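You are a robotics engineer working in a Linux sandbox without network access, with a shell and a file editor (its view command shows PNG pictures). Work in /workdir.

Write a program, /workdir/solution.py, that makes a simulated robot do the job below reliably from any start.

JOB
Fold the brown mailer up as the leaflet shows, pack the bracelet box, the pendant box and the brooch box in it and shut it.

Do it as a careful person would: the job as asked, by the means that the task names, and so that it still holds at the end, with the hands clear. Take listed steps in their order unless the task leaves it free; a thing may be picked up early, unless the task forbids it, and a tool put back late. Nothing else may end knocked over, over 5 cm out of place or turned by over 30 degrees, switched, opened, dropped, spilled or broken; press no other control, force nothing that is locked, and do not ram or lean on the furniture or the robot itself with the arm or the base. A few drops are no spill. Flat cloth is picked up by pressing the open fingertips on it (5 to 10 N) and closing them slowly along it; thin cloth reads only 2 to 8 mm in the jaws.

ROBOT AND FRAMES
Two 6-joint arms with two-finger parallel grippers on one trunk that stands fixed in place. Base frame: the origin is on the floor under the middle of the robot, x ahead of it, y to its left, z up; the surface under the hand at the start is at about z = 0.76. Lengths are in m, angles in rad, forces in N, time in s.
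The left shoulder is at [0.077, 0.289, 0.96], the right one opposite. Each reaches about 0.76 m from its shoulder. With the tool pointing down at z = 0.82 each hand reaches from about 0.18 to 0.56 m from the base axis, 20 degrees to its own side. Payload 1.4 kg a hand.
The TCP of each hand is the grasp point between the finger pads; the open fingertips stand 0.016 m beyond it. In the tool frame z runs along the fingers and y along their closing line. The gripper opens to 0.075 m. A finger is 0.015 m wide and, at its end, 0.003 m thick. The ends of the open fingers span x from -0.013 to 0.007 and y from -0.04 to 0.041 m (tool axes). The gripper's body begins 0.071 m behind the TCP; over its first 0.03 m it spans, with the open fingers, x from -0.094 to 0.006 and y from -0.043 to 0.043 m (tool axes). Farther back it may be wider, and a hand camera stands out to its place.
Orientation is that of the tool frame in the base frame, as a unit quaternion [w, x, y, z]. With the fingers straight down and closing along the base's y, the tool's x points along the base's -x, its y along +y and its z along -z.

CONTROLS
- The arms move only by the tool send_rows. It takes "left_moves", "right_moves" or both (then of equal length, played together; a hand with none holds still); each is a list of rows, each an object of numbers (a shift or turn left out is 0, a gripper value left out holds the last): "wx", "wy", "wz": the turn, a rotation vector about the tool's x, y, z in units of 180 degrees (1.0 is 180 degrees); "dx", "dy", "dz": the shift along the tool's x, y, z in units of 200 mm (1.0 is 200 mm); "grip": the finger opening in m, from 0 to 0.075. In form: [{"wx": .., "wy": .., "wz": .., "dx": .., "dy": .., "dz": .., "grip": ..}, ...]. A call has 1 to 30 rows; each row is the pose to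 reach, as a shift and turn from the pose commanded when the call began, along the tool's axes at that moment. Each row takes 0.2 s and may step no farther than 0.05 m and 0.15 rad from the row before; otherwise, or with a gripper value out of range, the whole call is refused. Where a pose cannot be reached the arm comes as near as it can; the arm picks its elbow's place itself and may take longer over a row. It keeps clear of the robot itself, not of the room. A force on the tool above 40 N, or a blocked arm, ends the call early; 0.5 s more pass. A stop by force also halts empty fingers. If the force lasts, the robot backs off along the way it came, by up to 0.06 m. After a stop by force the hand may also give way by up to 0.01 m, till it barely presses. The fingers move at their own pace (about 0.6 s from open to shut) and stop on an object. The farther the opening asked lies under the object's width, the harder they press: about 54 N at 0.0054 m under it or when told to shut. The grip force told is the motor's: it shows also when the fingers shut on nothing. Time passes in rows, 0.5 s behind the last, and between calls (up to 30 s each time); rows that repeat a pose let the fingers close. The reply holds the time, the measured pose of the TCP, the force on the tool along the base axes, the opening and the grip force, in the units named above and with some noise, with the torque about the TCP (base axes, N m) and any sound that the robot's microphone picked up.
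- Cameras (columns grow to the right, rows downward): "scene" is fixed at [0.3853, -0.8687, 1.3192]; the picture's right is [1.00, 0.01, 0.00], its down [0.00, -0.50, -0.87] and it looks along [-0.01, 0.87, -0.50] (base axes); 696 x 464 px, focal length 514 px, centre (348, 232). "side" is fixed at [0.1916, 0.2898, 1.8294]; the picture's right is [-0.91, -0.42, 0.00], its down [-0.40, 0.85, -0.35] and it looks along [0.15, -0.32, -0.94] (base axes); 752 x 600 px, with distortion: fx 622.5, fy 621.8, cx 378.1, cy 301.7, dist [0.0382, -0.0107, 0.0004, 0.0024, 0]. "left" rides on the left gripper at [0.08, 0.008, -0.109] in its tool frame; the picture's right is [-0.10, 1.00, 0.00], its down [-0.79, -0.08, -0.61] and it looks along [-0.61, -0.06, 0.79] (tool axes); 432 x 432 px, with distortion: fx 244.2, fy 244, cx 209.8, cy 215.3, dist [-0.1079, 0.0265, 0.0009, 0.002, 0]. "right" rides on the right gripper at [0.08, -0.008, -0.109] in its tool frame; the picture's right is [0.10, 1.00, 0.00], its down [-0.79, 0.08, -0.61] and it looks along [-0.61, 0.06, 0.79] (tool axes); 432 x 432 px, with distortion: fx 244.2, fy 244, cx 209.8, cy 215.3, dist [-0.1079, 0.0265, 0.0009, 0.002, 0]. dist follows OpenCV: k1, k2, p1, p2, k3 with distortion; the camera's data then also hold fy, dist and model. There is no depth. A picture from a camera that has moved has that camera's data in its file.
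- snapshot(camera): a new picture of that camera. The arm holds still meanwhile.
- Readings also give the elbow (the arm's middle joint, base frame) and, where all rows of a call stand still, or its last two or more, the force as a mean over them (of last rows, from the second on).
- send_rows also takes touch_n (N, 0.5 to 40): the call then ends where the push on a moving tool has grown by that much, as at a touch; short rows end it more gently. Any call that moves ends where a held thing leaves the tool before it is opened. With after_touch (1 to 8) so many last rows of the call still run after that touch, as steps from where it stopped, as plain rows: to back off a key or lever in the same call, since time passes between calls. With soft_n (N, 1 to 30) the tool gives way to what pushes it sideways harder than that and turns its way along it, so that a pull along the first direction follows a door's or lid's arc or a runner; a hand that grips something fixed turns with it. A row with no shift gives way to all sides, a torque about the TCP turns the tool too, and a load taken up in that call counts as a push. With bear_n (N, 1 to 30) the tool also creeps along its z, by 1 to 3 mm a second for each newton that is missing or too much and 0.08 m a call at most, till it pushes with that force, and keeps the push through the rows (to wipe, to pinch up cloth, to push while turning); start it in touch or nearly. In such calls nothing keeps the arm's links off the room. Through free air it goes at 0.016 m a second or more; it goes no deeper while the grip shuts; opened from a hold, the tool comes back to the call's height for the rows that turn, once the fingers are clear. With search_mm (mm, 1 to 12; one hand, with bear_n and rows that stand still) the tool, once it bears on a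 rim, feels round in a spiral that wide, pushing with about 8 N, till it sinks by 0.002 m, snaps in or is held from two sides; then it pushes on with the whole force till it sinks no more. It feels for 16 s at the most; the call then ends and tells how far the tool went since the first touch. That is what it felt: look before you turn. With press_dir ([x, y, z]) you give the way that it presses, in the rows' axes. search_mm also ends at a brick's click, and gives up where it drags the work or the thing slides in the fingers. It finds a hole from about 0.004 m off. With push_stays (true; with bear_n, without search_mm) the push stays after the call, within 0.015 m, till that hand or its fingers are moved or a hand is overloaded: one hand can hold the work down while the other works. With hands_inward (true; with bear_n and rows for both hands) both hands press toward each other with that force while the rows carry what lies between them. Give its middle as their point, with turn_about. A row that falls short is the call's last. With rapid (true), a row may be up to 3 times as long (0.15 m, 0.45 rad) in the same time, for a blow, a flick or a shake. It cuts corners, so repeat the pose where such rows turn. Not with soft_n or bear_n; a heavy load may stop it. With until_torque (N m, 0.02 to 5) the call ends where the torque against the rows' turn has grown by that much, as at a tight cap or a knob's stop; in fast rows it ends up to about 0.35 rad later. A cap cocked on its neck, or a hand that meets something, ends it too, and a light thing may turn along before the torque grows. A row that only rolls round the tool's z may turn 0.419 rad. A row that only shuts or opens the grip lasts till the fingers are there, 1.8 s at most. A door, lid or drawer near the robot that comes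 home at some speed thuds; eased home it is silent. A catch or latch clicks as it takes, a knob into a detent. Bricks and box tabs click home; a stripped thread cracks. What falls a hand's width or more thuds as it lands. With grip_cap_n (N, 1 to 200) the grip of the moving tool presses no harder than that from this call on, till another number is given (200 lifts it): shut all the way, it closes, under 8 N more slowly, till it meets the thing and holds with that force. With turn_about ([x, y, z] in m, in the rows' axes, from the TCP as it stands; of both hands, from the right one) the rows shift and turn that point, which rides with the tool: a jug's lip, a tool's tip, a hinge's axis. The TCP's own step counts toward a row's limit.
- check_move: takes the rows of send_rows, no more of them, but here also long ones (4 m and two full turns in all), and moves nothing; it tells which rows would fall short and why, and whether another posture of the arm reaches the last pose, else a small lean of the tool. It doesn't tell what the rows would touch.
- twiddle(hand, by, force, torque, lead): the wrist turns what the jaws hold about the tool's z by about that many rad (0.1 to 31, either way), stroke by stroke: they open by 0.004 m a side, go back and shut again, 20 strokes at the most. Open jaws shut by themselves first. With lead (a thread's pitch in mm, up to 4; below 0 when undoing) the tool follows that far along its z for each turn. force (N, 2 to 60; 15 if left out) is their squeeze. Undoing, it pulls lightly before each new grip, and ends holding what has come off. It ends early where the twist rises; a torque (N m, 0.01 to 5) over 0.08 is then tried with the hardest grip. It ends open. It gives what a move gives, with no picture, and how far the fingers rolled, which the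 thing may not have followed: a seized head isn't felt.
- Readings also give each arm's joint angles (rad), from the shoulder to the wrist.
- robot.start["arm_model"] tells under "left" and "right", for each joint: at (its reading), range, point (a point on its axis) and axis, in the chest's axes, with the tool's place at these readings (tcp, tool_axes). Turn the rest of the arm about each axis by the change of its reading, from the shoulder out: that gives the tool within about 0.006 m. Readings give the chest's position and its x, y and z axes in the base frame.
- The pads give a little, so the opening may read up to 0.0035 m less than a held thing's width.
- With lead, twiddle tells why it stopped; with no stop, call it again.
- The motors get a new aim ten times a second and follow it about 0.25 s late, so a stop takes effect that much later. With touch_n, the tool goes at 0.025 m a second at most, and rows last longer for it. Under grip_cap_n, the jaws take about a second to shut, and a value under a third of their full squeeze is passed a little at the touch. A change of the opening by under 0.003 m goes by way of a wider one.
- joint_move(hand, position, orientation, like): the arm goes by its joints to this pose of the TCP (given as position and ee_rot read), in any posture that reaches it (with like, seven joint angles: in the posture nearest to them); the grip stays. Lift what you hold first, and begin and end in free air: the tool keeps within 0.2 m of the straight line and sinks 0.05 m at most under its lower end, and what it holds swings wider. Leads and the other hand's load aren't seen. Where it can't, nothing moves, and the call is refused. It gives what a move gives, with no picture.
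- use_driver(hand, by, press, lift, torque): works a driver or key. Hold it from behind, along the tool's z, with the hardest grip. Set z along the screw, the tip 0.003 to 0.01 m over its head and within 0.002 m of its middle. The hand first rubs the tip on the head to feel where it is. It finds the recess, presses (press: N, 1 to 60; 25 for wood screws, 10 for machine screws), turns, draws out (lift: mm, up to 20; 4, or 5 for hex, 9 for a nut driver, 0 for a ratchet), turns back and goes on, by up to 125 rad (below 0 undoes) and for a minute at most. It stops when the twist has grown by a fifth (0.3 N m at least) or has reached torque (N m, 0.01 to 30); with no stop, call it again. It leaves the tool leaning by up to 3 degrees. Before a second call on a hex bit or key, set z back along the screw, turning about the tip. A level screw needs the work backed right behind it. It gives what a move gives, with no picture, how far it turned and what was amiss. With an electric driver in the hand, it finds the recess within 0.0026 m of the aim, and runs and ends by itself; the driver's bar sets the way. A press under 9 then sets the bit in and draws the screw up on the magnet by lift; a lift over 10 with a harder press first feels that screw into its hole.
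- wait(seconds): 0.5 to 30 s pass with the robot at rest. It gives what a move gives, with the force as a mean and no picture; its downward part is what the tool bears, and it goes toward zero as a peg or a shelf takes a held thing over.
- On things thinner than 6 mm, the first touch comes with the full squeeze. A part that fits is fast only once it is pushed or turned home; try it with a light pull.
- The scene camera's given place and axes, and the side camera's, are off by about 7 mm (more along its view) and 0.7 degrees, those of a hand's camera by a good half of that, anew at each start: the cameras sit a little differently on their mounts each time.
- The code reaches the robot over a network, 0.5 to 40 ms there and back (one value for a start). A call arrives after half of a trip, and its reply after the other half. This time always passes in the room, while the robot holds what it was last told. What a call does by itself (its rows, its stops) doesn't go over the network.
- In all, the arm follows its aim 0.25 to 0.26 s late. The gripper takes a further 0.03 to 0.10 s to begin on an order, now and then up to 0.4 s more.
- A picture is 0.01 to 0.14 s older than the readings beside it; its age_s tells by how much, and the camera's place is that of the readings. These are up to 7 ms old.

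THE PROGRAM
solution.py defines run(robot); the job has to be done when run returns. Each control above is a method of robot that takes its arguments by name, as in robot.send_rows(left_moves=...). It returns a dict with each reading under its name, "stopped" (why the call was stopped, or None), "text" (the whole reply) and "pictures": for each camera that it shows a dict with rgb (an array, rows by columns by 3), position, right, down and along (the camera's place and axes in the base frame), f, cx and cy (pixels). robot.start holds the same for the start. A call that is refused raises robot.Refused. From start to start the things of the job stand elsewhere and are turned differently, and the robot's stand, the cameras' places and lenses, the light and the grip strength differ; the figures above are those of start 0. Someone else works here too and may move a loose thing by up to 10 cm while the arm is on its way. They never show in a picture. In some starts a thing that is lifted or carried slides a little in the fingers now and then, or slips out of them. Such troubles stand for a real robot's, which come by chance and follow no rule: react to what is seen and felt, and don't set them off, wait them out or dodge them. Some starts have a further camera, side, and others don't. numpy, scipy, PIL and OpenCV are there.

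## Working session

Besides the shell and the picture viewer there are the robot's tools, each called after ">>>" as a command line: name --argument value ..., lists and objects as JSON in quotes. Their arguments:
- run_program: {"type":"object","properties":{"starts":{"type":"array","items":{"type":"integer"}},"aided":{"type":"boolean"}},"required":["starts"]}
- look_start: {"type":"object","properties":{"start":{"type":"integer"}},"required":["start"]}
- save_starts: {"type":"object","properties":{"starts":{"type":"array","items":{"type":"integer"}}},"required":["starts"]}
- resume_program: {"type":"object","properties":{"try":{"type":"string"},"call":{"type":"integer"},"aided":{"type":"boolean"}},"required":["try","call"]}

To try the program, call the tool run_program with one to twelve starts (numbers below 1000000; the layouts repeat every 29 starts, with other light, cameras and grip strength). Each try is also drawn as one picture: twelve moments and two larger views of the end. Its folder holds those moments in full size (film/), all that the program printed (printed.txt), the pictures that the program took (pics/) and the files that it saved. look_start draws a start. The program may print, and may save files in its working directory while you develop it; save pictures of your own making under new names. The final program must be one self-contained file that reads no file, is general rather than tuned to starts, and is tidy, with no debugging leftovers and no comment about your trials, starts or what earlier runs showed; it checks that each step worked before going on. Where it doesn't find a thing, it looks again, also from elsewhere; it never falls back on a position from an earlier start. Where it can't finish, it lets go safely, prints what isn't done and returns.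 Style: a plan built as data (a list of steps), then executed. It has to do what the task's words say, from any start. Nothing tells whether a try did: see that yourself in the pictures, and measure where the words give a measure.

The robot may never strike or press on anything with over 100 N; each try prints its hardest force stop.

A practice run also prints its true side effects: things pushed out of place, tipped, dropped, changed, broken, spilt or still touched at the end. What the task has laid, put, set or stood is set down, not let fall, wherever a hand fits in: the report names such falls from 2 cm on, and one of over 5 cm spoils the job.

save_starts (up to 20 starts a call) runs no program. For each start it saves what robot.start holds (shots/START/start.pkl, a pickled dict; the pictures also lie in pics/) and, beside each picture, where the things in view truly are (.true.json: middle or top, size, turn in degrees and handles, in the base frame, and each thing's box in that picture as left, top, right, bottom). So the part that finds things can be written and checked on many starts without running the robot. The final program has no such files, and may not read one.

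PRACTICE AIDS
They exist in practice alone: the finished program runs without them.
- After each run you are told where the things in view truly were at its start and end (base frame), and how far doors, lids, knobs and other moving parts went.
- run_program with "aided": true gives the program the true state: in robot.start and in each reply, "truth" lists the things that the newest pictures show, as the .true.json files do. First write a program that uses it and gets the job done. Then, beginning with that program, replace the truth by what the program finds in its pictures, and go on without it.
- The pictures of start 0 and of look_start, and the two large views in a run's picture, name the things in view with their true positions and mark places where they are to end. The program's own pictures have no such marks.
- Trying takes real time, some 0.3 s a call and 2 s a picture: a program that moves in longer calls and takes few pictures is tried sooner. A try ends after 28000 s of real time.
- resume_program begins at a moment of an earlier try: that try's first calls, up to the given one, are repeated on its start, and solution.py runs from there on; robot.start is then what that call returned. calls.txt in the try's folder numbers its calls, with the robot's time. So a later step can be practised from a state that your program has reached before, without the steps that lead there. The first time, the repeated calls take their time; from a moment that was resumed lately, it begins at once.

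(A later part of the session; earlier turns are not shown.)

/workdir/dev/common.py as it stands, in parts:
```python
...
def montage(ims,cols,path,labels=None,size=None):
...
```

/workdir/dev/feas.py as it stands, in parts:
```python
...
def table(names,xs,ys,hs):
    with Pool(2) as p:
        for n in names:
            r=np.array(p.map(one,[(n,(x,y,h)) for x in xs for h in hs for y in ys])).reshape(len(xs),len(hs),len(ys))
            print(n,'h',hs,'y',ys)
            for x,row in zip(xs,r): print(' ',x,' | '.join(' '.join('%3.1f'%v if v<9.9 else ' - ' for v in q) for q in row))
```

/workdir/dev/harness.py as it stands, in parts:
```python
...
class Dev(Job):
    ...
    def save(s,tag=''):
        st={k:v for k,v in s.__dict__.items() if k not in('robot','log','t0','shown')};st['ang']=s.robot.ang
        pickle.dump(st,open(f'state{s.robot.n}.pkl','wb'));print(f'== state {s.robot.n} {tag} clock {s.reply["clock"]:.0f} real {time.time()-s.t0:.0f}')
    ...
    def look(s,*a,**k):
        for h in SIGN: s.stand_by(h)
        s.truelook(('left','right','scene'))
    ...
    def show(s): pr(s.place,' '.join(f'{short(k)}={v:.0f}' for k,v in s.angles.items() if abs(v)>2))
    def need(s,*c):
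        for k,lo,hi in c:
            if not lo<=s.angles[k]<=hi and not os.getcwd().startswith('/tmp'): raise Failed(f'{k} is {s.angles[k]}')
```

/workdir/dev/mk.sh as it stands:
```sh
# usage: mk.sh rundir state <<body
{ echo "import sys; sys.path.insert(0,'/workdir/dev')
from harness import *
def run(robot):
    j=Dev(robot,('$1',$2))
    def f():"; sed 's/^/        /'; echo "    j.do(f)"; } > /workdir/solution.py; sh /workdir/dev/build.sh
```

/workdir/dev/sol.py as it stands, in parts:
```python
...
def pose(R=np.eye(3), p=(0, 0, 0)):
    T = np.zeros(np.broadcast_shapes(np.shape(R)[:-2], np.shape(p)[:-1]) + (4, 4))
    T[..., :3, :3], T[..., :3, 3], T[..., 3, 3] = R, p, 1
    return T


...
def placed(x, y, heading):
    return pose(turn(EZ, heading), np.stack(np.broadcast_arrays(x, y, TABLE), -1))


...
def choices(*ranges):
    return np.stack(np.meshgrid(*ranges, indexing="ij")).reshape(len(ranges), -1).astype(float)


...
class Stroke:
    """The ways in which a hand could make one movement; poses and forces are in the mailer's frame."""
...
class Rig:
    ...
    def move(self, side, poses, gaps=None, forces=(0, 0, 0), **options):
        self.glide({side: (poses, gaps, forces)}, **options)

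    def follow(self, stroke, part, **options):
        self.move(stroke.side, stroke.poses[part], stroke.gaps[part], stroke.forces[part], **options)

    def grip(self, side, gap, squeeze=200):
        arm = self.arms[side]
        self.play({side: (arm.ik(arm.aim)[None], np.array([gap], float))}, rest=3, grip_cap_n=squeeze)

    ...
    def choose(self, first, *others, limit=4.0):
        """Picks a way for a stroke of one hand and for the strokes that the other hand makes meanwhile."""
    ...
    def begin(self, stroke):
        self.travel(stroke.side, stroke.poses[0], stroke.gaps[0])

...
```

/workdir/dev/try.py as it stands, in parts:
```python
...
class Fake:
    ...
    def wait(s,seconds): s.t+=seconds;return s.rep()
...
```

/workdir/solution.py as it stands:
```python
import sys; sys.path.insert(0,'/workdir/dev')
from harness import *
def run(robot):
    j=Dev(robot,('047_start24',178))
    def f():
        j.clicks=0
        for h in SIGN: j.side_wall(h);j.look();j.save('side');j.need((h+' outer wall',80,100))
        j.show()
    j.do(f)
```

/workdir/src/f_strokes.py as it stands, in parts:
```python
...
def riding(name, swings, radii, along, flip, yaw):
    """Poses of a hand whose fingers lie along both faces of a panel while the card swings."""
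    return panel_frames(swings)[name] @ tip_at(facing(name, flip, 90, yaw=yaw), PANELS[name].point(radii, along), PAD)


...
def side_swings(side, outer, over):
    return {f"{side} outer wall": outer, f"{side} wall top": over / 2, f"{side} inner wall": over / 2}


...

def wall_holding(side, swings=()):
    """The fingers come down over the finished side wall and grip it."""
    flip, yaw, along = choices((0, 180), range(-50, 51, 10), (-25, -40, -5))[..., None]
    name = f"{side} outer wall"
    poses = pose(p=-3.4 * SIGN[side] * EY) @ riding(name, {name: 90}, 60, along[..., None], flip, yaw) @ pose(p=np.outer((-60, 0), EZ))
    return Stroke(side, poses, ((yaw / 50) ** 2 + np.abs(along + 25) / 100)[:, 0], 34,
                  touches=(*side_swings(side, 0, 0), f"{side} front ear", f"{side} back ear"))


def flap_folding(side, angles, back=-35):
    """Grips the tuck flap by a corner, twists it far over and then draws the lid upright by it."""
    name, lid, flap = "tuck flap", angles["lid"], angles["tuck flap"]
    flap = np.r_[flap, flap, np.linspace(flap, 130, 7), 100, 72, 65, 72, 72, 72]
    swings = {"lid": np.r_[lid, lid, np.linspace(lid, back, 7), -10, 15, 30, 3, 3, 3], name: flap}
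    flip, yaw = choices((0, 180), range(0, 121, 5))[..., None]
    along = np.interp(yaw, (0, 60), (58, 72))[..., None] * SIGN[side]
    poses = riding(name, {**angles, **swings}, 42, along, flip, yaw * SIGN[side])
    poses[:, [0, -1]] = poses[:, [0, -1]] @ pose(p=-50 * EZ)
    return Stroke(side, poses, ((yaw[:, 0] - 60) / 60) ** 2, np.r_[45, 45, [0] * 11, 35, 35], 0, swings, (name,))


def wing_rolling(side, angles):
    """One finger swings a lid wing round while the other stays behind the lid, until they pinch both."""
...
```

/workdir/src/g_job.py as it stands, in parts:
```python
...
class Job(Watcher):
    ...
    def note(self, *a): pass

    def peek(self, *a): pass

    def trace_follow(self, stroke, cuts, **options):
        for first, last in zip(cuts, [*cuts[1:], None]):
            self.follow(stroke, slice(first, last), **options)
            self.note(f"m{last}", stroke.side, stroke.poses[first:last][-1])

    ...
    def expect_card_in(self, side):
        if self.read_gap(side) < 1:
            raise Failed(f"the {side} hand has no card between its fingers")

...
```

```bash
cd /workdir; cat src/c_vision.py src/e_look.py; cat dev/feas.py dev/build.sh dev/common.py
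```

```text
# ---------------------------------------------------------------- seeing

def choices(*ranges):
    return np.stack(np.meshgrid(*ranges, indexing="ij")).reshape(len(ranges), -1).astype(float)


def stated_pose(picture):
    u, _, v = np.linalg.svd(np.transpose([picture["right"], picture["down"], picture["along"]]))
    return pose(u @ v, np.multiply(picture["position"], 1000))


class View:
    """A picture and the pose of the camera that took it."""

    def __init__(self, camera, picture, place, robot_balls, cast):
        self.camera, self.pose, self.rgb, self.cast = camera, place, np.asarray(picture["rgb"], np.uint8), cast
        self.focal = np.array([picture["f"], picture.get("fy", picture["f"])])
        self.centre = np.array([picture["cx"], picture["cy"]])
        self.lens = np.array(picture.get("dist", np.zeros(5)), float)
        self.size = np.array(self.rgb.shape[1::-1])
        self.open = np.ones(self.rgb.shape[:2], np.uint8)
        for ball in robot_balls:
            ahead = put(inv(place), ball[:3])
            if ahead[2] > ball[3] + 20 and norm(ahead[:2]) - ball[3] < 1.3 * ahead[2]:
                rim = ball[:3] + ball[3] * unit(choices(*[(-1, -.3, .3, 1)] * 3).T)
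                cv2.fillConvexPoly(self.open, cv2.convexHull(self.project(rim)[0].astype(np.int32)), 0)
        if camera in SIGN:
            self.open[int(self.centre[1] + .36 * self.focal[1]):] = 0

    def project(self, points, place=None):
        """The pixels of points in the base frame, and whether they lie in the picture."""
        back = inv(self.pose if place is None else place)
        ahead = points @ np.swapaxes(back[..., :3, :3], -1, -2) + back[..., None, :3, 3]
        flat = np.clip(ahead[..., :2] / np.maximum(ahead[..., 2:], 1), -1.5, 1.5)
        k1, k2, p1, p2, k3 = self.lens
        r = (flat ** 2).sum(-1, keepdims=True)
        bent = flat * (1 + r * (k1 + r * (k2 + r * k3)) + 2 * flat @ [[p2], [p1]]) + r * (p2, p1)
        pixels = bent * self.focal + self.centre
        return pixels, (ahead[..., 2] > 30) & (r[..., 0] < 2.1) & ((pixels > 3) & (pixels < self.size - 4)).all(-1)

    def colours(self, blur=.7):
        return cv2.GaussianBlur(np.float32(self.rgb) / np.float32(self.cast), (0, 0), blur)

    def table_cast(self):
        """The colour that the grey table has in this picture, scaled to a mean of 1."""
        pixels, inside = self.project(choices(range(200, 660, 10), range(-350, 450, 10), [TABLE]).T)
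        colours = sample(self.colours(1.5), pixels[inside & (sample(self.open, pixels) > 0)]) + 1
        if len(colours) < 50:
            return self.cast
        colours = colours[colours.min(1) >= .6 * np.percentile(colours.min(1), 90)]
        warmth = colours[:, 0] / colours[:, 2]
        grey = np.median(colours[warmth < 1.12 * np.percentile(warmth, 15)], 0) * self.cast
        return grey / grey.mean()

    def brownness(self, blur=.7):
        """About 0.6 on card and about 0 on the table."""
        red, green, blue = np.moveaxis(np.log(self.colours(blur) + 8), -1, 0)
        return np.clip(np.minimum((red - green) / .33, (green - blue) / .45), 0, .65)


def sample(image, pixels):
    flat = np.float32(pixels).reshape(-1, 2)
    rows = np.resize(flat, (len(flat) // 1024 + 1, 1024, 2))
    values = cv2.remap(image, rows, None, cv2.INTER_LINEAR, borderMode=cv2.BORDER_REPLICATE)
    return values.reshape(-1, *image.shape[2:])[:len(flat)].reshape(pixels.shape[:-1] + image.shape[2:])


def edge_marks(step=5):
    """Points along all cut edges and creases: their panel, place, outward direction and whether they are cut."""
    marks = []
    for number, (name, panel) in enumerate(PANELS.items()):
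        children = [child for child in PANELS.values() if child.parent == name]
        for first, last, normal in zip(panel.outline, np.roll(panel.outline, -1, 0), panel.normals):
            count = int(norm(last - first) / step)
            for point in first + np.outer((np.arange(count) + .5) / max(count, 1), last - first):
                far = normal @ panel.out > .99
                notch = far and name == "front wall" and abs(point[1]) < 12
                tab = far and "inner" in name and 20 < abs(point[0]) < 50
                if not (notch or tab or any(child.outside(point + .5 * normal) < 0 for child in children)):
                    marks.append((number, point, normal, normal @ panel.out > -.99))
    return map(np.array, zip(*marks))


MARK_PANEL, MARK_POINT, MARK_NORMAL, MARK_CUT = edge_marks()


def family(*names):
    """These panels and all that hang on them."""
    names = set(names)
    for name, panel in PANELS.items():
        if panel.parent in names:
            names.add(name)
    return names


def stacked_frames(place, angles):
    frames = panel_frames(angles)
    return np.stack(np.broadcast_arrays(*[placed(*place) @ frames[name] for name in PANELS]), -3)


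def card_depth(frames, eye, points):
    """How far in front of each point (-inf: nowhere) the ray from the eye first meets card."""
    nearest = np.full(points.shape[:-1], np.inf)
    for number, panel in enumerate(PANELS.values()):
        back = inv(frames[..., number, :, :])
        origin = put(back, eye)[..., None, :]
        rays = (points - eye) @ np.swapaxes(back[..., :3, :3], -1, -2)
        share = (CARD / 2 - origin[..., 2]) / (rays[..., 2] + 1e-9)
        hit = (share > 0) & (panel.outside(origin + rays * share[..., None]) < .3)
        nearest = np.where(hit, np.minimum(nearest, share), nearest)
    return (1 - nearest) * norm(points - eye)


def across(view, points, along, inward):
    """Pixels of edge points, unit steps across the edge away from the inward side, and whether they are in sight."""
    pixels, inside = view.project(points)
    steps = unit((view.project(points + along)[0] - pixels)[..., ::-1] * (-1, 1))
    steps *= np.where(((view.project(points + inward)[0] - pixels) * steps).sum(-1, keepdims=True) > 0, -1, 1)
    return pixels, steps, inside & (sample(view.open, pixels) > 0)


def marks_in_view(view, frames, marks):
    own = frames[..., MARK_PANEL[marks], :, :]
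    points, normals = put(own, MARK_POINT[marks]), spin(own, MARK_NORMAL[marks])
    pixels, steps, seen = across(view, points, np.cross(normals, own[..., :3, 2]), -normals)
    return points, normals, pixels, steps, seen & (card_depth(frames, view.pose[:3, 3], points) < 4)


def find_edges(view, frames, angles, reach, images):
    """Looks across each visible edge for where it really is: (panels, points on them, pixels, steps, weights)."""
    brown, tan = images
    bent = np.array([angles.get(name, 0) > 30 for name in PANELS])
    marks = np.flatnonzero(MARK_CUT | bent[MARK_PANEL])
    points, normals, pixels, steps, seen = marks_in_view(view, frames, marks)
    marks, points, normals, pixels, steps = (each[seen] for each in (marks, points, normals, pixels, steps))
    own, eye = frames[MARK_PANEL[marks]], view.pose[:3, 3]
    beside = unit(np.cross(points - eye, np.cross(normals, own[:, :3, 2])))
    beside *= np.sign((beside * normals).sum(-1, keepdims=True))
    outline = np.isinf(card_depth(frames, eye, points + 5 * beside))
    face = np.sign(((eye - points) * own[:, :3, 2]).sum(-1, keepdims=True)) * EZ
    local = MARK_POINT[marks] + CARD / 2 * outline[:, None] * np.where(MARK_CUT[marks, None], face, spin(inv(own), beside))
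    offsets = np.arange(-reach - 2, reach + 2.1, .5)
    lines = pixels[:, None] + steps[:, None] * offsets[:, None]
    hue, shade, offsets = sample(brown, lines), sample(tan, lines), offsets[4:-4]
    fall = shade[:, 3:-5] - shade[:, 5:-3]
    step = 2 * np.abs(fall) / (shade[:, 4:-4] + 10) * (np.minimum(hue[:, :-8], hue[:, 8:]) > .25)
    strength = np.where(outline[:, None], hue[:, 1:-7] - hue[:, 7:-1], step) * sample(view.open, lines)[:, 4:-4]
    best = (np.minimum(strength, .4) + .05 * strength - .15 * np.abs(offsets) / reach).argmax(1)
    near = np.abs(offsets - offsets[best, None]) < 2.1
    energy = np.where(outline[:, None], np.maximum(fall, 0), fall) ** 2 * near + 1e-9 * near
    found = pixels + steps * (energy @ offsets / energy.sum(1))[:, None]
    weights = (strength[np.arange(len(best)), best] > .18) * np.where(outline, 1, .5 * (reach < 9))
    return MARK_PANEL[marks], local, found, steps, weights, outline


@dataclass
class Fit:
    place: np.ndarray
    angles: dict
    doubts: dict
    agreement: float
    support: int
    sharpness: np.ndarray


def fit_card(views, place, angles, spreads, place_spread, camera_spread, reaches):
    """Fits the mailer's place, the angles named in `spreads` and the views' own poses to the edges seen."""
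    names = list(spreads)
    scale = np.r_[place_spread, list(spreads.values()), np.tile(np.repeat(camera_spread, 3), len(views))]
    starts, first = [view.pose for view in views], 3 + len(names)
    images = [(view.brownness(), np.maximum(view.colours() @ np.float32([1, 0, -1]), 0)) for view in views]

    def state(x):
        x = x * scale
        bent = {**angles, **{name: angles[name] + x[..., 3 + i] for i, name in enumerate(names)}}
        shifts = np.split(x[..., first:], len(views), -1)
        return (place + x[..., :3]).T, bent, [start @ nudge(shift) for start, shift in zip(starts, shifts)]

    x = np.zeros(len(scale))
    for reach in reaches:
        where, bent, poses = state(x)
        for view, camera in zip(views, poses):
            view.pose = camera
        edges = [find_edges(view, stacked_frames(where, bent), bent, reach, pair) for view, pair in zip(views, images)]
        trust, outline = (np.concatenate([edge[k] for edge in edges]) for k in (4, 5))
        for _ in range(3):
            where, bent, poses = state(x + 1e-4 * np.eye(len(x) + 1, len(x), -1))
            frames = stacked_frames(where, bent)
            misses = np.concatenate([((view.project(put(frames[:, panels], points), camera)[0] - found) * steps).sum(-1)
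                                     for view, camera, (panels, points, found, steps, *_) in zip(views, poses, edges)], 1)
            weights = trust ** 2 / (1 + (misses[0] / max(reach / 5, .8)) ** 2) / max(reach / 2, 2.5) ** 2
            slopes = (misses[1:] - misses[0]) / 1e-4
            sharpness = slopes * weights @ slopes.T
            x = x - np.linalg.solve(sharpness + np.eye(len(x)), slopes @ (weights * misses[0]) + x)
    where, bent, poses = state(x)
    for view, camera in zip(views, poses):
        view.pose = camera
    good = (np.abs(misses[0]) < 1.5) & (trust > 0) & outline
    doubts = np.sqrt(np.diag(np.linalg.inv(sharpness + np.eye(len(x))))) * scale
    return Fit(where, {name: float(angle) for name, angle in bent.items()}, dict(zip(names, doubts[3:])),
               good.sum() / max(outline.sum(), 1), good.sum(), (sharpness / np.outer(scale, scale))[-6:, -6:])


def search_place(views, place, angles, reach, swing):
    """The places around this one at which the mailer's outline parts card best from everything else."""
    frames = stacked_frames(place, angles)
    probes = []
    for view in views:
        eye = view.pose[:3, 3]
        own = frames[MARK_PANEL[::5]]
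        points, normals = put(own, MARK_POINT[::5]), spin(own, MARK_NORMAL[::5])
        outline = np.isinf(card_depth(frames, eye, points + 12 * normals))
        pairs = put(inv(placed(*place)), (points + np.multiply.outer((-12, 12), normals))[:, outline])
        probes.append((view, view.brownness(1.5), pairs.reshape(-1, 3)))

    def scores(places):
        total = 0
        for view, brown, points in probes:
            pixels, inside = view.project(put(placed(*places.T)[:, None], points))
            inner, outer = np.split(np.where(inside & (sample(view.open, pixels) > 0), sample(brown, pixels), np.nan), 2, 1)
            total = total + np.nansum(np.clip(inner - outer, -.1, .35) - .1, 1)
        return total

    shifts = np.arange(-reach, reach + 1, 18)
    places = place + choices(shifts, shifts, np.arange(-swing, swing + 1, 6)).T
    rated = np.concatenate([scores(part) for part in np.array_split(places, len(places) // 500 + 1)])
    best = []
    for candidate in places[np.argsort(-rated)[:12]]:
        for size in (1, .4):
            near = candidate + size * choices(*[range(-2, 3)] * 3).T * (6, 6, 2)
            candidate = near[scores(near).argmax()]
        best.append(candidate)
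    return best[scores(np.array(best)).argmax()]


def search_angles(views, place, angles, trials):
    """Of the trial angles (equally many for each crease named), those at which the edges show best."""
    moved = np.isin(list(PANELS), list(family(*trials)))
    hinged = np.array([panel.parent in family(*trials) for panel in PANELS.values()])
    bent = np.array([np.max(trials.get(name, angles.get(name, 0))) > 30 for name in PANELS])
    marks = np.flatnonzero(moved[MARK_PANEL] & (MARK_CUT | (hinged & bent)[MARK_PANEL]))
    marks = marks[::1 + len(marks) // 90]
    frames = stacked_frames(place, {**angles, **trials})
    total = 0
    for view in views:
        _, _, pixels, steps, seen = marks_in_view(view, frames, marks)
        brown, light = view.brownness(), np.log(view.colours()[..., 0] + 15)
        dx, dy = cv2.Sobel(light, -1, 1, 0) / 8, cv2.Sobel(light, -1, 0, 1) / 8
        grain = sample(cv2.GaussianBlur(np.dstack([dx * dx - dy * dy, 2 * dx * dy]), (0, 0), 1.3), pixels)
        doubled = np.stack([steps[..., 0] ** 2 - steps[..., 1] ** 2, 2 * steps.prod(-1)], -1)
        edge = np.clip(np.sqrt(norm(grain)) / .04, 0, 1) * np.maximum((unit(grain) * doubled).sum(-1), 0) ** 6
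        inner, outer = sample(brown, pixels - 4 * steps), sample(brown, pixels + 4 * steps)
        bare = np.clip((.3 - sample(cv2.dilate(brown, np.ones((7, 7))), pixels)) / .15, 0, 1)
        total = total + ((edge + .5 * np.clip((inner - outer) / .35, -1, 1) - bare - .35) * seen).sum(-1)
    return {name: float(values[total.argmax()]) for name, values in trials.items()}


def find_fingertip(view, pixel):
    """The apex of the dark finger that should end near this pixel."""
    corner = np.round(pixel).astype(int) - (24, 26)
    patch = view.rgb[corner[1]:corner[1] + 56, corner[0]:corner[0] + 48].mean(2)
    patch = cv2.resize(patch, None, fx=4, fy=4, interpolation=cv2.INTER_CUBIC)
    dark = np.uint8(patch < np.percentile(patch, (2, 60)).mean())
    dark = cv2.morphologyEx(dark, cv2.MORPH_OPEN, cv2.getStructuringElement(cv2.MORPH_ELLIPSE, (11, 11)))
    count, labels, stats, _ = cv2.connectedComponentsWithStats(dark)
    if count < 2:
        return pixel
    rows, columns = np.nonzero(labels == 1 + stats[1:, cv2.CC_STAT_AREA].argmax())
    return corner + np.array([columns[rows < rows.min() + 10].mean() + .5, rows.min()]) / 4 - .5


APEXES = np.array([[5.7, -38.9, 14], [5.7, 38.9, 14]])


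def calibrate(arms, views, place, reaches):
    """Fits the arms' trims to hand pictures of the flat blank; gives the blank's place and each picture's miss."""
    flat, sets = dict.fromkeys(PANELS, 0.0), []
    for arm in arms:
        own = [view for view in views if view.camera == arm.side]
        for view in own:
            view.pose = arm.eye(view.joints)
        fits = [fit_card([view], place, flat, {}, [1e-3] * 3, (.05, 12), reaches) for view in own]
        good = [(view, fit) for view, fit in zip(own, fits) if fit.agreement > .55 and fit.support > 50]
        if len(good) < 7:
            raise Failed(f"the {arm.side} camera does not see the blank well")
        expected = own[0].project(APEXES, arm.camera)[0]
        sets.append((arm, own[0], np.array([view.joints for view, _ in good]),
                     inv(np.array([view.pose for view, _ in good])) @ placed(*place),
                     np.array([np.linalg.cholesky(fit.sharpness * 6 / fit.support + 1e-9 * np.eye(6)) for _, fit in good]),
                     np.median([[find_fingertip(view, pixel) for pixel in expected] for view in own], 0)))

    def misses(x):
        for (arm, view, joints, seen_from, weights, tips), trim in zip(sets, x[3:].reshape(len(sets), -1)):
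            trim = TRIM_MEAN + TRIM_SPREAD * trim
            off = seen_from @ inv(placed(*place + x[:3])) @ arm.eye(joints, trim)
            yield (np.einsum("na,nab->nb", np.c_[rotvec(off[:, :3, :3]), off[:, :3, 3]], weights),
                   view.project(APEXES, arm.camera @ nudge(trim[6:12]))[0] - tips)

    x = least_squares(lambda x: np.concatenate([part.ravel() for pair in misses(x) for part in pair] + [.3 * x[3:]]),
                      np.zeros(3 + len(sets) * len(TRIM_MEAN)), loss="soft_l1", max_nfev=25, x_scale="jac").x
    for (arm, *_), trim in zip(sets, x[3:].reshape(len(sets), -1)):
        arm.trim = TRIM_MEAN + TRIM_SPREAD * trim
    return place + x[:3], np.concatenate([norm(poses) for poses, _ in misses(x)])


# ---------------------------------------------------------------- looking at the work

class Watcher(Rig):
    """Keeps track of the mailer and the boxes with the scene camera and the two hand cameras."""

    def __init__(self, robot):
        super().__init__(robot)
        pictures = robot.start["pictures"]
        self.scene_pose = stated_pose(pictures["scene"])
        for side, arm in self.arms.items():
            arm.camera = inv(self.read_pose(side)) @ stated_pose(pictures[side])
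        self.casts = dict.fromkeys(("scene", *SIGN), np.ones(3))
        self.casts = {camera: self.view_of(camera, pictures[camera]).table_cast() for camera in self.casts}

    def view_of(self, camera, picture):
        balls = []
        for side, arm in self.arms.items():
            q = self.read_joints(side)
            upper_arm = put(arm.links(q)[1], choices((20,), (0,), range(-80, 250, 40)).T)
            balls += [np.c_[arm.balls(arm.true(q), self.read_gap(side)), BALL_RADII * 1.1 + 4],
                      np.c_[upper_arm, np.full(len(upper_arm), 45)]]
        if camera == "scene":
            return View(camera, picture, self.scene_pose, np.concatenate(balls), self.casts[camera])
        arm = self.arms[camera]
        joints = arm.ik(stated_pose(picture) @ inv(arm.camera))
        view = View(camera, picture, arm.eye(joints), np.concatenate(balls), self.casts[camera])
        view.joints = joints
        return view

    def view(self, camera):
        return self.view_of(camera, self.robot.snapshot(camera=camera)["pictures"][camera])

    def park(self, side):
        s = SIGN[side]
        self.travel(side, inv(self.frame) @ pose(turn(EZ, 45 * s) @ DOWN, (235, 480 * s, 1010)), WIDE)

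    def stand_by(self, side):
        """Takes a hand to where it is out of the way and its camera sees the mailer."""
        bearing, distance = choices(SIGN[side] * np.arange(60, 161, 10), (250, 290))
        poses = tip_at(pointing(bearing - 180, 10, bearing), spin(turn(EZ, bearing), np.outer(distance, EX)) + 190 * EZ)
        stroke, = self.choose(Stroke(side, poses[:, None], ((np.abs(bearing) - 115) / 40) ** 2 + distance / 200, WIDE))
        self.travel(side, stroke.poses[0], WIDE, rest=2)

    def survey_poses(self, side, count):
        """Widely differing poses, in a short order, from which that hand's camera sees much of the flat blank."""
        arm, other = self.arms[side], self.arms[OTHER[side]]
        roll, lean, towards, x, y, distance = self.random.uniform((-180, 0, -180, -30, -90, 210), (180, 65, 180, 150, 90, 330), (1500, 6)).T
        R = pointing(roll, lean, towards)
        poses = self.frame @ tip_at(R, np.c_[x, y, 0 * x], put(arm.camera, np.outer(distance, (0, -.3, .95))))
        q = arm.motor(poses)
        cramp, balls = self.crowding(side, poses[:, None], WIDE)
        good = ((joint_room(q) > .12) & (cramp[:, 0] == 0) & ((balls[:, 0, :, 2] - BALL_RADII).min(-1) > TABLE + 80)
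                & (self.elbowing(balls[:, 0], other.balls(other.pose, other.gap)) == 0))
        poses, q = poses[good], q[good]
        if len(q) < count:
            raise Failed(f"the {side} camera cannot be brought over the blank")
        picked = [0]
        while len(picked) < count:
            picked.append(norm(q[:, None] - q[picked]).min(1).argmax())
        here = arm.ik(arm.aim)
        while picked:
            nearest = picked.pop(np.abs(q[picked] - here).max(1).argmin())
            here = q[nearest]
            yield inv(self.frame) @ poses[nearest]

    def find_blank(self):
        for side in SIGN:
            self.park(side)
        scene = self.view("scene")
        rough = search_place([scene], np.array([400, 100, 0.0]), self.angles, 360, 180)
        self.place = fit_card([scene], rough, self.angles, {}, (20, 20, 5), (.005, 4), (12, 9, 5, 3)).place

    def survey(self):
        """Calibrates both arms and all three cameras on the flat blank."""
        views = []
        for side in SIGN:
            for goal in self.survey_poses(side, 15):
                self.travel(side, goal, WIDE, rest=2)
                views.append(self.view(side))
            self.park(side)
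        for reaches in ((30, 24, 18, 12, 9, 5, 3), (9, 5, 3)):
            self.place, misses = calibrate(self.arms.values(), views, self.place, reaches)
        scene = self.view("scene")
        fit = fit_card([scene], self.place, self.angles, {}, [1e-3] * 3, (.02, 15), (14, 9, 5, 3, 3))
        self.note(f"misses {np.sort(misses).round(1)} scene {fit.agreement:.2f}")
        if np.percentile(misses, 80) > 2.5 or fit.agreement < .5:
            raise Failed("the pictures of the blank disagree")
        self.scene_pose = scene.pose


import os;os.environ['OMP_NUM_THREADS']=os.environ['OPENBLAS_NUM_THREADS']='1'
from dry import *
from multiprocessing import Pool
A0={};A1={'back wall':90,'lid':-10,'left back ear':-30,'right back ear':-30};A2={**A1,'front wall':92,'left front ear':-30,'right front ear':-30};A3={**A2,**{f'{s} {e} ear':88 for s in SIGN for e in('front','back')}}
A4={**A3,**side_swings('left',90,180)};A5={**A4,**side_swings('right',90,180),'back wall':90,'front wall':90}
A6={**A5,'lid':3,'tuck flap':72};A7={**A6,'left lid wing':98};A8={**A7,'right lid wing':98}
def crease(j): return holding('right',[(x,y) for x in (170,150,115,90,50) for y in (0,-40)],on=("lid", "back wall", "floor")),wing_creasing('left')
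def back(j):
    st=back_raising('left',{'left lid wing':23});return holding('right',[(x,y) for y in (0,-40) for x in (-28,-38,-48)],st.angles),st
def front(j,side='left'):
    st=front_raising(side),;return holding(OTHER[side],[(x,y*SIGN[side]) for y in (0,-20,-50) for x in (28,40)],swung(st,j.angles)),*st
def ears(j,side):
    st=[ear_folding(side,e,j.angles) for e in('back','front')];return holding(OTHER[side],[(x,-145*SIGN[side]) for x in (0,-20)],on=(f'{OTHER[side]} outer wall',)),*st
def sides(j,side):
    st=side_raising(side),side_rolling(side,side_swings(side,35,45));return holding(OTHER[side],[(x,-y*SIGN[side]) for y in (30,55,75) for x in (0,-20)],swung(st,j.angles)),*st
def flap(j,side): return wall_holding(OTHER[side]),flap_folding(side,j.angles)
def wing(j,side): return wall_holding(OTHER[side]),wing_rolling(side,j.angles)
def shut(j,side): return lid_shutting(side,j.angles),
STEPS=dict(crease=(A0,crease),back=(A0,back),front=(A1,front),earsL=(A2,ears,'left'),earsR=(A2,ears,'right'),sideL=(A3,sides,'left'),sideR=(A4,sides,'right'),
 flapL=(A5,flap,'left'),flapR=(A5,flap,'right'),wingL=(A6,wing,'left'),wingR=(A7,wing,'right'),shutL=(A8,shut,'left'),shutR=(A8,shut,'right'))
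def one(a,quiet=True):
    name,place=a;A,f,*args=STEPS[name];j=Dry(Fake());j.place=np.array(place,float);j.angles.update(A);j.quiet=quiet;j.choose(*f(j,*args));return j.cramp[1]
def table(names,xs,ys,hs):
    with Pool(2) as p:
        for n in names:
            r=np.array(p.map(one,[(n,(x,y,h)) for x in xs for h in hs for y in ys])).reshape(len(xs),len(hs),len(ys))
            print(n,'h',hs,'y',ys)
            for x,row in zip(xs,r): print(' ',x,' | '.join(' '.join('%3.1f'%v if v<9.9 else ' - ' for v in q) for q in row))
cat /workdir/src/[a-z]_*.py > /workdir/dev/sol.py
import pickle, json, glob, numpy as np, cv2
def load(s):
    d=pickle.load(open(f'/workdir/shots/{s}/start.pkl','rb'))
    T={}
    for f in glob.glob(f'/workdir/shots/{s}/pics/*.true.json'):
        for t in json.load(open(f))['things']: T[t['name']]=t
    return d,T
def true_pose(T):
    """mailer x,y,heading from all listed parts"""
    c=np.array(T['brown mailer']['centre'][:2]); th=np.radians(T['brown mailer']['yaw']+90)
    return c[0],c[1],th
def proj(p,X):
    R=np.array([p['right'],p['down'],p['along']]); Y=(X-np.array(p['position']))@R.T
    x=Y[...,0]/Y[...,2]; y=Y[...,1]/Y[...,2]
    k=p.get('dist',np.zeros(5)); r=x*x+y*y; a=1+k[0]*r+k[1]*r*r+k[4]*r**3
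    xd=x*a+2*k[2]*x*y+k[3]*(r+2*x*x); yd=y*a+k[2]*(r+2*y*y)+2*k[3]*x*y
    return np.stack([p['f']*xd+p['cx'],p.get('fy',p['f'])*yd+p['cy']],-1)
def loadpic(path):
    p=json.load(open(path.replace('.png','.json')))
    p={k:(np.array(v) if isinstance(v,list) else v) for k,v in p.items()}
    p['rgb']=cv2.imread(path)[:,:,::-1].copy(); return p
def montage(ims,cols,path,labels=None,size=None):
    out=[]
    for i,a in enumerate(ims):
        a=np.ascontiguousarray(a)
        if size: a=cv2.resize(a,size,interpolation=cv2.INTER_AREA if size[0]<a.shape[1] else cv2.INTER_CUBIC)
        else: a=a.copy()
        if labels: cv2.putText(a,str(labels[i]),(4,16),0,0.55,(255,255,0),2)
        out.append(a)
    H=max(a.shape[0] for a in out);W=max(a.shape[1] for a in out)
    out=[np.pad(a,((0,H-a.shape[0]),(0,W-a.shape[1]),(0,0))) for a in out]
    while len(out)%cols: out.append(out[0]*0)
    cv2.imwrite('/workdir/tmp/'+path,np.vstack([np.hstack(out[i:i+cols]) for i in range(0,len(out),cols)])[:,:,::-1])
def ray(p,uv):
    K=np.array([[p['f'],0,p['cx']],[0,p.get('fy',p['f']),p['cy']],[0,0,1]])
    x=cv2.undistortPoints(np.array(uv,float).reshape(-1,1,2),K,np.array(p.get('dist',np.zeros(5)),float)).reshape(-1,2)
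    d=np.c_[x,np.ones(len(x))]@np.array([p['right'],p['down'],p['along']]);return d/np.linalg.norm(d,axis=1)[:,None]
def tri(obs):
    A=0;b=0
    for p,uv in obs:
        d=ray(p,uv)[0];P=np.eye(3)-np.outer(d,d);A=A+P;b=b+P@p['position']
    return np.linalg.solve(A,b)
def onz(p,uv,z):
    d=ray(p,uv);return p['position']+d*((z-p['position'][2])/d[:,2:])
np.set_printoptions(precision=4,suppress=True,linewidth=170)
```

```bash
cd /workdir; ls runs/059_start24 runs/059_start24/pics | tail -40; cat dev/try.py dev/dry.py
```

```text
runs/059_start24:
calls.txt
film
film.png
log.pkl
out.txt
pics
printed.txt
solution.py
state222.pkl
state259.pkl
trace.pkl

runs/059_start24/pics:
219_scene.json
219_scene.png
265_left.json
265_left.png
266_right.json
266_right.png
267_scene.json
267_scene.png
305_left.json
305_left.png
306_right.json
306_right.png
307_scene.json
307_scene.png
import sys,os,runpy;sys.path.insert(0,'/workdir/dev')
from harness import *
import harness
N=int(sys.argv[1]);os.makedirs(f'/tmp/fake_start{N}',exist_ok=True);os.chdir(f'/tmp/fake_start{N}')
import common;D,TT=common.load(N);PP=np.load('/workdir/dev/poses.npy')[N%29]*[1000,1000,57.296]
class Refused(Exception): pass
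class Fake:
    Refused=Refused
    def __init__(s): s.T={h:pose(DOWN,(300,150*SIGN[h],980)) for h in SIGN};s.g={h:.075 for h in SIGN};s.t=0;s.start=D
    def rep(s):
        r={'stopped':None,'clock':s.t,'text':''}
        for h,T in s.T.items():
            x,y,z,w=Rotation.from_matrix(T[:3,:3]).as_quat();r.update({h+'_position':T[:3,3]/1000,h+'_ee_rot':[w,x,y,z],h+'_force':[0,0,0],h+'_opening':max(s.g[h],.002)})
        return r
    def send_rows(s,**k):
        for h in SIGN:
            if h+'_moves' in k:
                m=k[h+'_moves'][-1];n=len(k[h+'_moves']);s.T[h]=s.T[h]@pose(rot(np.pi*np.array([m['wx'],m['wy'],m['wz']])),200*np.array([m['dx'],m['dy'],m['dz']]));s.g[h]=m['grip']
        s.t+=.5+.2*n;return s.rep()
    def wait(s,seconds): s.t+=seconds;return s.rep()
    def snapshot(s,camera): s.t+=1;return {'pictures':D['pictures']}
def fd(s,side,target,*a): s.move(side,target);return 0
Dev.feel_down=fd;Dev.hand=lambda s,side:inv(s.frame)@s.arms[side].pose;Dev.read_force=lambda s,side:spin(inv(s.frame),s.arms[side].force)
def ready(s):
    s.number=N;s.place=PP;s.gauge=np.eye(4);s.trueboxes(TT)
    if len(sys.argv)>2:
        for h in SIGN: s.park(h)
        for h in SIGN:
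            for g in s.survey_poses(h,15): s.travel(h,g,WIDE)
            s.park(h)
Dev.ready=ready
Dev.note=lambda *a,**k:None
i0=Dev.__init__
def init(s,robot,*a,**k):
    i0(s,robot,*a,**k)
    for h in SIGN: robot.T[h]=s.arms[h].aim
Dev.__init__=init
out=sys.stdout;f=Fake();runpy.run_path('/workdir/solution.py')['run'](f);sys.stdout=out;print(open('out.txt').read(),'robot time %.0f'%f.t)
import sys,time,pickle
from sol import *
np.set_printoptions(precision=2,suppress=True,linewidth=170)
P=np.load('/workdir/dev/poses.npy')
class Stop(Exception): pass
class Fake:
    Refused=Stop
    def __init__(s): s.start={'left_position':[.3,.3,.98],'right_position':[.3,-.3,.98],'left_ee_rot':[0,0,1,0],'right_ee_rot':[0,0,1,0]}
def describe(T):
    z=T[:3,2];lean=np.degrees(np.arccos(-z[2]));tw=compass(-z);R=turn(spin(turn(EZ,tw),EY),-lean)@T[:3,:3]
    return f"r{compass(-R[:,0]):.0f} l{lean:.0f} t{tw:.0f} @{put(T,TIP).round().astype(int)}"
class Dry(Job):
    def __init__(s,r): Rig.__init__(s,r)
    moving=False
    def choose(s,*a,**k):
        k['limit']=1e9;t=time.time();s.out=Job.choose(s,*a,**k);s.worst=max(getattr(s,'worst',0),s.cramp[0])
        if not s.quiet:
            print('  ',np.array(s.cramp),' | '.join(x.side[0]+' '+describe(x.poses[min(1,len(x.poses)-1)]) for x in s.out),'%.1fs'%(time.time()-t))
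            if s.cramp[0]>.6: why(s)
        return s.out
    quiet=False
    def play(s,tracks,*a,**k):
        for h,(q,g) in tracks.items(): s.arms[h].aim=s.arms[h].fk(q[-1]);s.arms[h].gap=g[-1]
    def travel(s,side,goal,gap):
        if s.moving: return Job.travel(s,side,goal,gap)
        a=s.arms[side];a.pose=s.frame@goal;a.gap=gap
    def wait(s,t): pass
    def feel_down(s,side,target,*a): s.move(side,target);return 0
    def hand(s,side): return inv(s.frame)@s.arms[side].pose
    def read_force(s,side): return spin(inv(s.frame),s.arms[side].force)
    def read_gap(s,side): return s.arms[side].gap
    def truelook(s,*a): pass
    def look(s,*a,**k): pass
def show(place,fn,*a,angles={},moving=False,quiet=False,**k):
    j=Dry(Fake());j.place=np.array(place,float);j.angles.update(angles);j.moving=moving;j.quiet=quiet
    if not quiet: print(np.round(place),fn,a)
    try: getattr(j,fn)(*a,**k)
    except Failed as e: print('FAILED',e)
    return j
def why(j):
    B=[]
    for s in j.out:
        T=j.frame@s.poses;a=j.arms[s.side];q=a.motor(T,spin(j.frame,s.forces));b=a.balls(T,s.gaps);B.append(b);l=put(inv(j.frame),b);an={**j.angles,**s.angles}
        m=np.minimum(q-JOINT_LOW,JOINT_HIGH-q);f=lambda d:(round(float(d.min()),2),*map(int,np.unravel_index(d.argmin(),d.shape)))
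        o=[]
        for n in PANELS:
            d=card_distance(l,an,[k for k in PANELS if k!=n])-BALL_RADII
            if n in s.touches: d[:,:FINGERS]=99
            if d.min()<7: o.append((n,f(d)))
        print('   ',s.side,'joint',f(m),m.min(1).round(1) if m.min()<0 else '','plate',f(box_distance(b,*ROBOT_BODY[0])-BALL_RADII),'table',f((l[...,2]-BALL_RADII)[:,FINGER_ENDS:]),o,'arm',f(norm(b[:,:,None]-B[0][-1:,None])-BALL_RADII-BALL_RADII[:,None]) if len(B)>1 else '')
```

```bash
cd /workdir/dev; python3 -c "
from common import *
ims=[cv2.imread(f'/workdir/runs/059_start24/pics/{n}.png')[:,:,::-1] for n in ('305_left','306_right','307_scene')]
ims[2]=ims[2][30:462,130:562]
montage(ims,3,'a.png')"; cat ../runs/059_start24/out.txt | tail -12; ls ../start0 ../start0/pics
```

```text
238 pry r tip[ -7 -217 66] F[0 1 0] lag[-0.7 5.9 0.8] row=15.2 rwt=8.1 riw=7.3
239 mNone r tip[-6 -30 79] F[0 0 -4] lag[-0.4 2 1.1] row=90.3 rwt=85.5 riw=14.0 bw=84.2
241 look row=29.0 rwt=42.3 riw=0.1
  plan 0.15 0.26 r r-2 l22 t-117 @[  -3 -221   48]
243 m11 r tip[-3 -87 15] F[2 0 -2] lag[-0.3 0.4 -0.5] row=90.3 rwt=94.7 riw=52.8
244 mNone r tip[ -3 -105 9] F[-1 0 -4] lag[0 0.1 0.7] rwt=78.6 riw=101.7 rbe=89.6
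   TEXT 248 heard: click, click ['stopped', 'text', 'clock', 'heard', 'truth', 'pictures']
249 slid r tip[ -4 -106 15] F[ 1 1 -23] gap 9.2 rwt=80.1 riw=100.2
259 look riw=99.3 bw=85.3
== state 259 side clock 532 real 276
[424.8 141.4 -2.7] fw=88 bw=85 l=-30 lfe=90 lbe=90 low=90 lwt=79 liw=100 llw=4 rfe=90 rbe=90 row=90 rwt=80 riw=99
end clock 532 real 276 cpu 6
../start0:
pics

../start0/pics:
000_left.json
000_left.png
000_right.json
000_right.png
000_scene.json
000_scene.png
000_side.json
000_side.png
```

View /workdir/tmp/a.png

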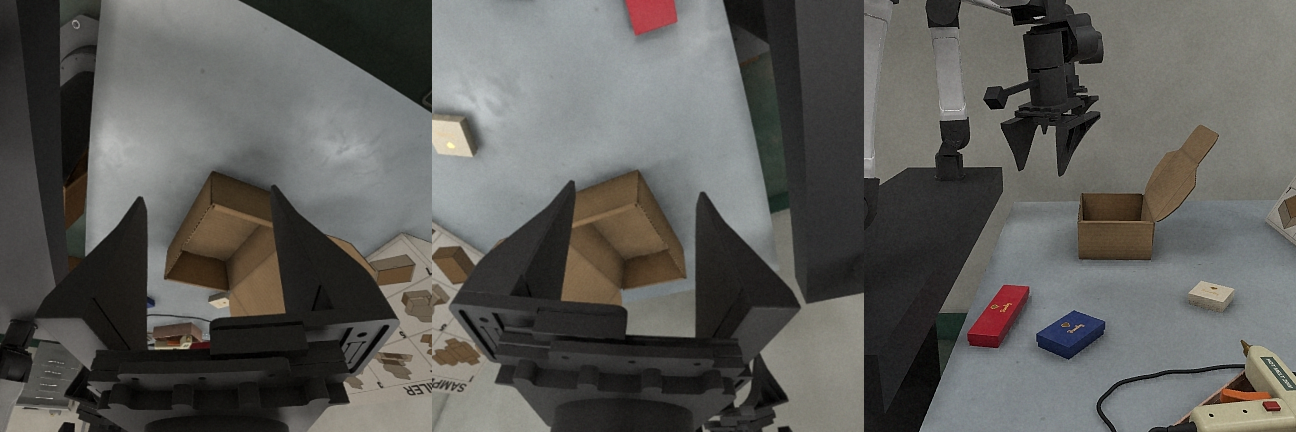

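```bash
cd /workdir/dev; sh build.sh; cat > q.py <<'E'
from feas import *
import feas
A5.update(lid=-20)
if __name__=='__main__': table(['flapR','wingL','wingR','shutL'],(380,420,460,500),(-40,20,80,140),(-15,0,15,30))
E
time python3 q.py
```

```text
flapR h (-15, 0, 15, 30) y (-40, 20, 80, 140)
  380  -   -  6.9 1.5 |  -  9.9 6.1 2.8 |  -   -   -  1.5 |  -   -   -   - 
  420  -  9.8 5.3 1.4 |  -  5.0 3.0 1.1 |  -   -   -   -  |  -   -   -   - 
  460 6.8 5.1 2.5 0.5 |  -  2.2 1.1 0.4 |  -   -   -   -  |  -   -   -   - 
  500 3.2 2.3 0.8 0.1 |  -  2.0 3.5  -  |  -   -   -   -  |  -   -   -   - 
wingL h (-15, 0, 15, 30) y (-40, 20, 80, 140)
  380 1.6 2.3 4.1 9.2 | 0.9 0.7 0.9 1.3 | 0.5 0.8 1.0 0.7 | 1.8 1.9 0.8 1.5
  420  -   -   -   -  | 0.9 0.7 1.0 2.0 | 0.5 0.8 1.0 0.7 | 0.8 0.5 0.8 1.5
  460  -   -   -   -  | 0.9 0.8 1.6 6.7 | 0.5 0.8 1.0 0.8 | 0.5 0.5 0.6 0.8
  500  -   -   -   -  | 1.1  -   -   -  | 0.5 0.8 0.8 0.8 | 0.5 0.5 0.5 0.8
wingR h (-15, 0, 15, 30) y (-40, 20, 80, 140)
  380 1.1 0.9 0.8 0.8 | 1.4 1.6 1.6 1.4 | 4.0 3.0 3.1 3.1 |  -   -   -   - 
  420 1.1 0.8 0.8 0.8 | 1.1 1.1 1.1 0.8 |  -   -   -   -  |  -   -   -   - 
  460 1.1 0.8 0.8 0.8 | 1.3 1.2 1.1 0.8 |  -   -   -   -  |  -   -   -   - 
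  500 1.1 0.8 0.8 0.8 |  -  2.5 1.1 0.8 |  -   -   -   -  |  -   -   -   - 
shutL h (-15, 0, 15, 30) y (-40, 20, 80, 140)
  380 1.0 1.0 1.3 1.9 | 1.1 1.0 0.7 0.5 | 0.8 0.6 0.6 0.6 | 0.6 0.4 0.4 0.4
  420 6.6 2.9 4.6 7.1 | 2.0 1.5 0.6 0.8 | 1.4 1.0 0.8 0.6 | 0.8 0.6 0.6 0.6
  460  -   -   -   -  | 3.4 1.1 1.2 2.1 | 1.6 1.6 1.0 1.0 | 1.3 1.0 0.8 0.7
  500  -   -   -   -  |  -   -   -   -  |  -  7.2 2.5 1.0 | 1.7 1.6 1.4 1.0
real	1m53.941s
user	2m52.965s
sys	0m48.874s
```

```bash
cd /workdir; python3 - <<'E'
import re
p='src/f_strokes.py';s=open(p).read()
a=s.index('def wall_holding');b=s.index('def flap_folding')
s=s[:a]+'''def wall_holding(side, shifts=np.eye(4)[None]):
    """The fingers come down over a finished side wall, grip it and take the tray along."""
    flip, yaw, along = choices((0, 180), range(-50, 51, 10), (-25, -40, -5))[..., None]
    name = f"{side} outer wall"
    poses = pose(p=-3.4 * SIGN[side] * EY) @ riding(name, {name: 90}, 60, along[..., None], flip, yaw)
    return Stroke(side, np.concatenate([poses @ pose(p=-60 * EZ), shifts @ poses], 1),
                  ((yaw / 50) ** 2 + np.abs(along + 25) / 100)[:, 0], np.r_[34, [0] * len(shifts)],
                  touches=(*side_swings(side, 0, 0), f"{side} front ear", f"{side} back ear"), shifts=np.r_[shifts[:1], shifts])


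'''+s[b:]
open(p,'w').write(s)
p='src/g_job.py';s=open(p).read()
s+='''
    def clamp(self, hold):
        self.begin(hold)
        self.move(hold.side, hold.poses[1], rest=1)
        self.grip(hold.side, 0)
        self.note("grip", hold.side, hold.poses[1])
        self.expect_card_in(hold.side)

    def unclamp(self, hold):
        self.grip(hold.side, 34)
        self.move(hold.side, hold.poses[-1] @ pose(p=-60 * EZ))

    def slide_tray(self, station, side="left"):
        shifts = inv(self.frame) @ placed(*np.linspace(self.place, station, 5).T)
        hold, = self.choose(wall_holding(side, shifts))
        self.clamp(hold)
        self.follow(hold, slice(1, None), speed=40, rest=2)
        self.note("slid", side, hold.poses[-1])
        self.unclamp(hold)
        self.place = np.array(station, float)

    def tuck_flap(self, side="right"):
        hold, twist = self.choose(wall_holding(OTHER[side]), flap_folding(side, self.angles))
        self.clamp(hold)
        self.begin(twist)
        self.follow(twist, 1, rest=1)
        self.grip(side, 0)
        self.note("grip", side, twist.poses[1])
        self.expect_card_in(side)
        self.trace_follow(replace(twist, poses=twist.poses[:9], gaps=twist.gaps[:9], forces=0, shifts=np.eye(4)), (2, 6), speed=40)
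        self.wait(4)
        self.trace_follow(twist, (9, 12, 13), speed=40)
        self.unclamp(hold)

    def lid_wing(self, side):
        hold, roll = self.choose(wall_holding(OTHER[side]), wing_rolling(side, self.angles))
        self.clamp(hold)
        self.begin(roll)
        self.trace_follow(roll, (1, 5, 8, 11), speed=40)
        self.grip(side, 0)
        self.note("grip", side)
        self.wait(8)
        self.peek("scene")
        self.note("dwelt", side)
        self.follow(roll, slice(None, 6, -1), speed=40)
        self.move(side, roll.poses[7] @ pose(p=-40 * EZ))
        self.note("off")
        self.unclamp(hold)
'''
open(p,'w').write(s)
E
sh dev/mk.sh 059_start24 259 <<'E'
j.slide_tray((450,130,-8));j.look();j.show();j.save()
j.tuck_flap();j.look();j.show();j.save()
j.need(('tuck flap',50,90))
j.lid_wing('right');j.look();j.show();j.save()
E
python3 dev/try.py 24
```

```text
  plan 0.00 0.00 l r0 l0 t-180 @[-26 105  41]
[450 130 -8] fw=88 bw=85 l=-30 lfe=90 lbe=90 low=90 lwt=79 liw=100 llw=4 rfe=90 rbe=90 row=90 rwt=80 riw=99
== state 270  clock 14 real 0
  plan 0.01 0.19 l r-0 l0 t-180 @[-26 105  41] | r r58 l86 t-87 @[169 -52 210]
[450 130 -8] fw=88 bw=85 l=-30 lfe=90 lbe=90 low=90 lwt=79 liw=100 llw=4 rfe=90 rbe=90 row=90 rwt=80 riw=99
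== state 289  clock 60 real 2
  plan 0.00 0.00 l r-0 l0 t-180 @[-26 105  41] | r r55 l90 t-90 @[ 126 -135  115]
[450 130 -8] fw=88 bw=85 l=-30 lfe=90 lbe=90 low=90 lwt=79 liw=100 llw=4 rfe=90 rbe=90 row=90 rwt=80 riw=99
== state 309  clock 105 real 3
end clock 105 real 3 cpu 3
 robot time 108
```

>>> resume_program --try "059_start24" --call 259 --aided true

```text
start 24: the program ran to its end; ended at 638 s after 51 calls; force stops 0; side effects: none; picture: runs/060_start24/film.png
truly, at the start (base frame, m): brown mailer middle [0.396, 0.149, 0.761], turned -69.0 degrees; bracelet box middle [0.24, -0.19, 0.769], turned 79.0 degrees; brown mailer inside top [0.399, 0.151, 0.763], turned -69.0 degrees; pendant box middle [0.34, -0.249, 0.769], turned 52.0 degrees; brooch box middle [0.554, -0.144, 0.769], turned -35.0 degrees; brown mailer front wall middle [0.3, 0.114, 0.761], turned to 0.0 degrees (shut 90.0, open 0.0); brown mailer right front ear middle [0.349, -0.012, 0.761], turned to -0.0 degrees (shut 90.0, open 0.0); brown mailer left front ear middle [0.254, 0.241, 0.761], turned to -0.0 degrees (shut 90.0, open 0.0); brown mailer right outer wall middle [0.446, 0.015, 0.761], turned to 0.0 degrees (shut 90.0, open 0.0); brown mailer left outer wall middle [0.345, 0.284, 0.761], turned to 0.0 degrees (shut 90.0, open 0.0); brown mailer right wall top middle [0.46, -0.022, 0.761], turned to 0.0 degrees (shut 90.0, open 0.0); brown mailer left wall top middle [0.331, 0.321, 0.761], turned to 0.0 degrees (shut 90.0, open 0.0); brown mailer right inner wall middle [0.473, -0.058, 0.761], turned to 0.0 degrees (shut 90.0, open 0.0); brown mailer back wall middle [0.491, 0.185, 0.761], turned to -0.0 degrees (shut 90.0, open 0.0); brown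 mailer left inner wall middle [0.318, 0.357, 0.761], turned to 0.0 degrees (shut 90.0, open 0.0); brown mailer right back ear middle [0.537, 0.058, 0.761], turned to 0.0 degrees (shut 90.0, open 0.0)
truly, at the end (base frame, m): brown mailer middle [0.471, 0.098, 0.761], turned -87.0 degrees; bracelet box middle [0.24, -0.19, 0.769], turned 79.0 degrees; brown mailer inside top [0.475, 0.098, 0.763], turned -87.0 degrees; pendant box middle [0.34, -0.249, 0.769], turned 52.0 degrees; brooch box middle [0.554, -0.144, 0.769], turned -35.0 degrees; brown mailer left lid wing middle [0.504, 0.224, 0.891], turned to -2.9 degrees (shut 90.0, open 0.0); brown mailer tuck flap middle [0.449, 0.096, 0.941], turned to 73.6 degrees (shut 90.0, open 0.0); brown mailer right front ear middle [0.44, -0.01, 0.797], turned to 89.6 degrees (shut 90.0, open 0.0); brown mailer left wall top middle [0.465, 0.203, 0.834], turned to 71.7 degrees (shut 90.0, open 0.0); brown mailer right wall top middle [0.477, -0.007, 0.832], turned to 90.4 degrees (shut 90.0, open 0.0); brown mailer left front ear middle [0.427, 0.2, 0.797], turned to 89.6 degrees (shut 90.0, open 0.0); brown mailer right lid wing middle [0.516, -0.024, 0.89], turned to 3.0 degrees (shut 90.0, open 0.0); brown mailer front wall middle [0.403, 0.094, 0.797], turned to 88.3 degrees (shut 90.0, open 0.0); brown mailer left outer wall middle [0.464, 0.206, 0.797], turned to 89.9 degrees (shut 90.0, open 0.0); brown mailer left inner wall middle [0.465, 0.199, 0.8], turned to 107.4 degrees (shut 90.0, open 0.0); brown mailer right outer wall middle [0.477, -0.011, 0.797], turned to 89.6 degrees (shut 90.0, open 0.0)
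truly, parts that move: brown mailer front wall turns from 90 (shut) to 0 (open) degrees: 0 at the start, 0 to 88.7 on the way, 88.3 at the end; brown mailer right front ear turns from 90 (shut) to 0 (open) degrees: -0 at the start, -0 to 90.2 on the way, 89.6 at the end; brown mailer left front ear turns from 90 (shut) to 0 (open) degrees: -0 at the start, -0 to 90.8 on the way, 89.6 at the end; brown mailer right outer wall turns from 90 (shut) to 0 (open) degrees: 0 at the start, 0 to 90.3 on the way, 89.6 at the end; brown mailer left outer wall turns from 90 (shut) to 0 (open) degrees: 0 at the start, 0 to 90.4 on the way, 89.9 at the end; brown mailer right wall top turns from 90 (shut) to 0 (open) degrees: 0 at the start, 0 to 94.7 on the way, 90.4 at the end; brown mailer left wall top turns from 90 (shut) to 0 (open) degrees: 0 at the start, 0 to 82.4 on the way, 71.7 at the end; brown mailer right inner wall turns from 90 (shut) to 0 (open) degrees: 0 at the start, -0.7 to 101.7 on the way, 99.1 at the end
```

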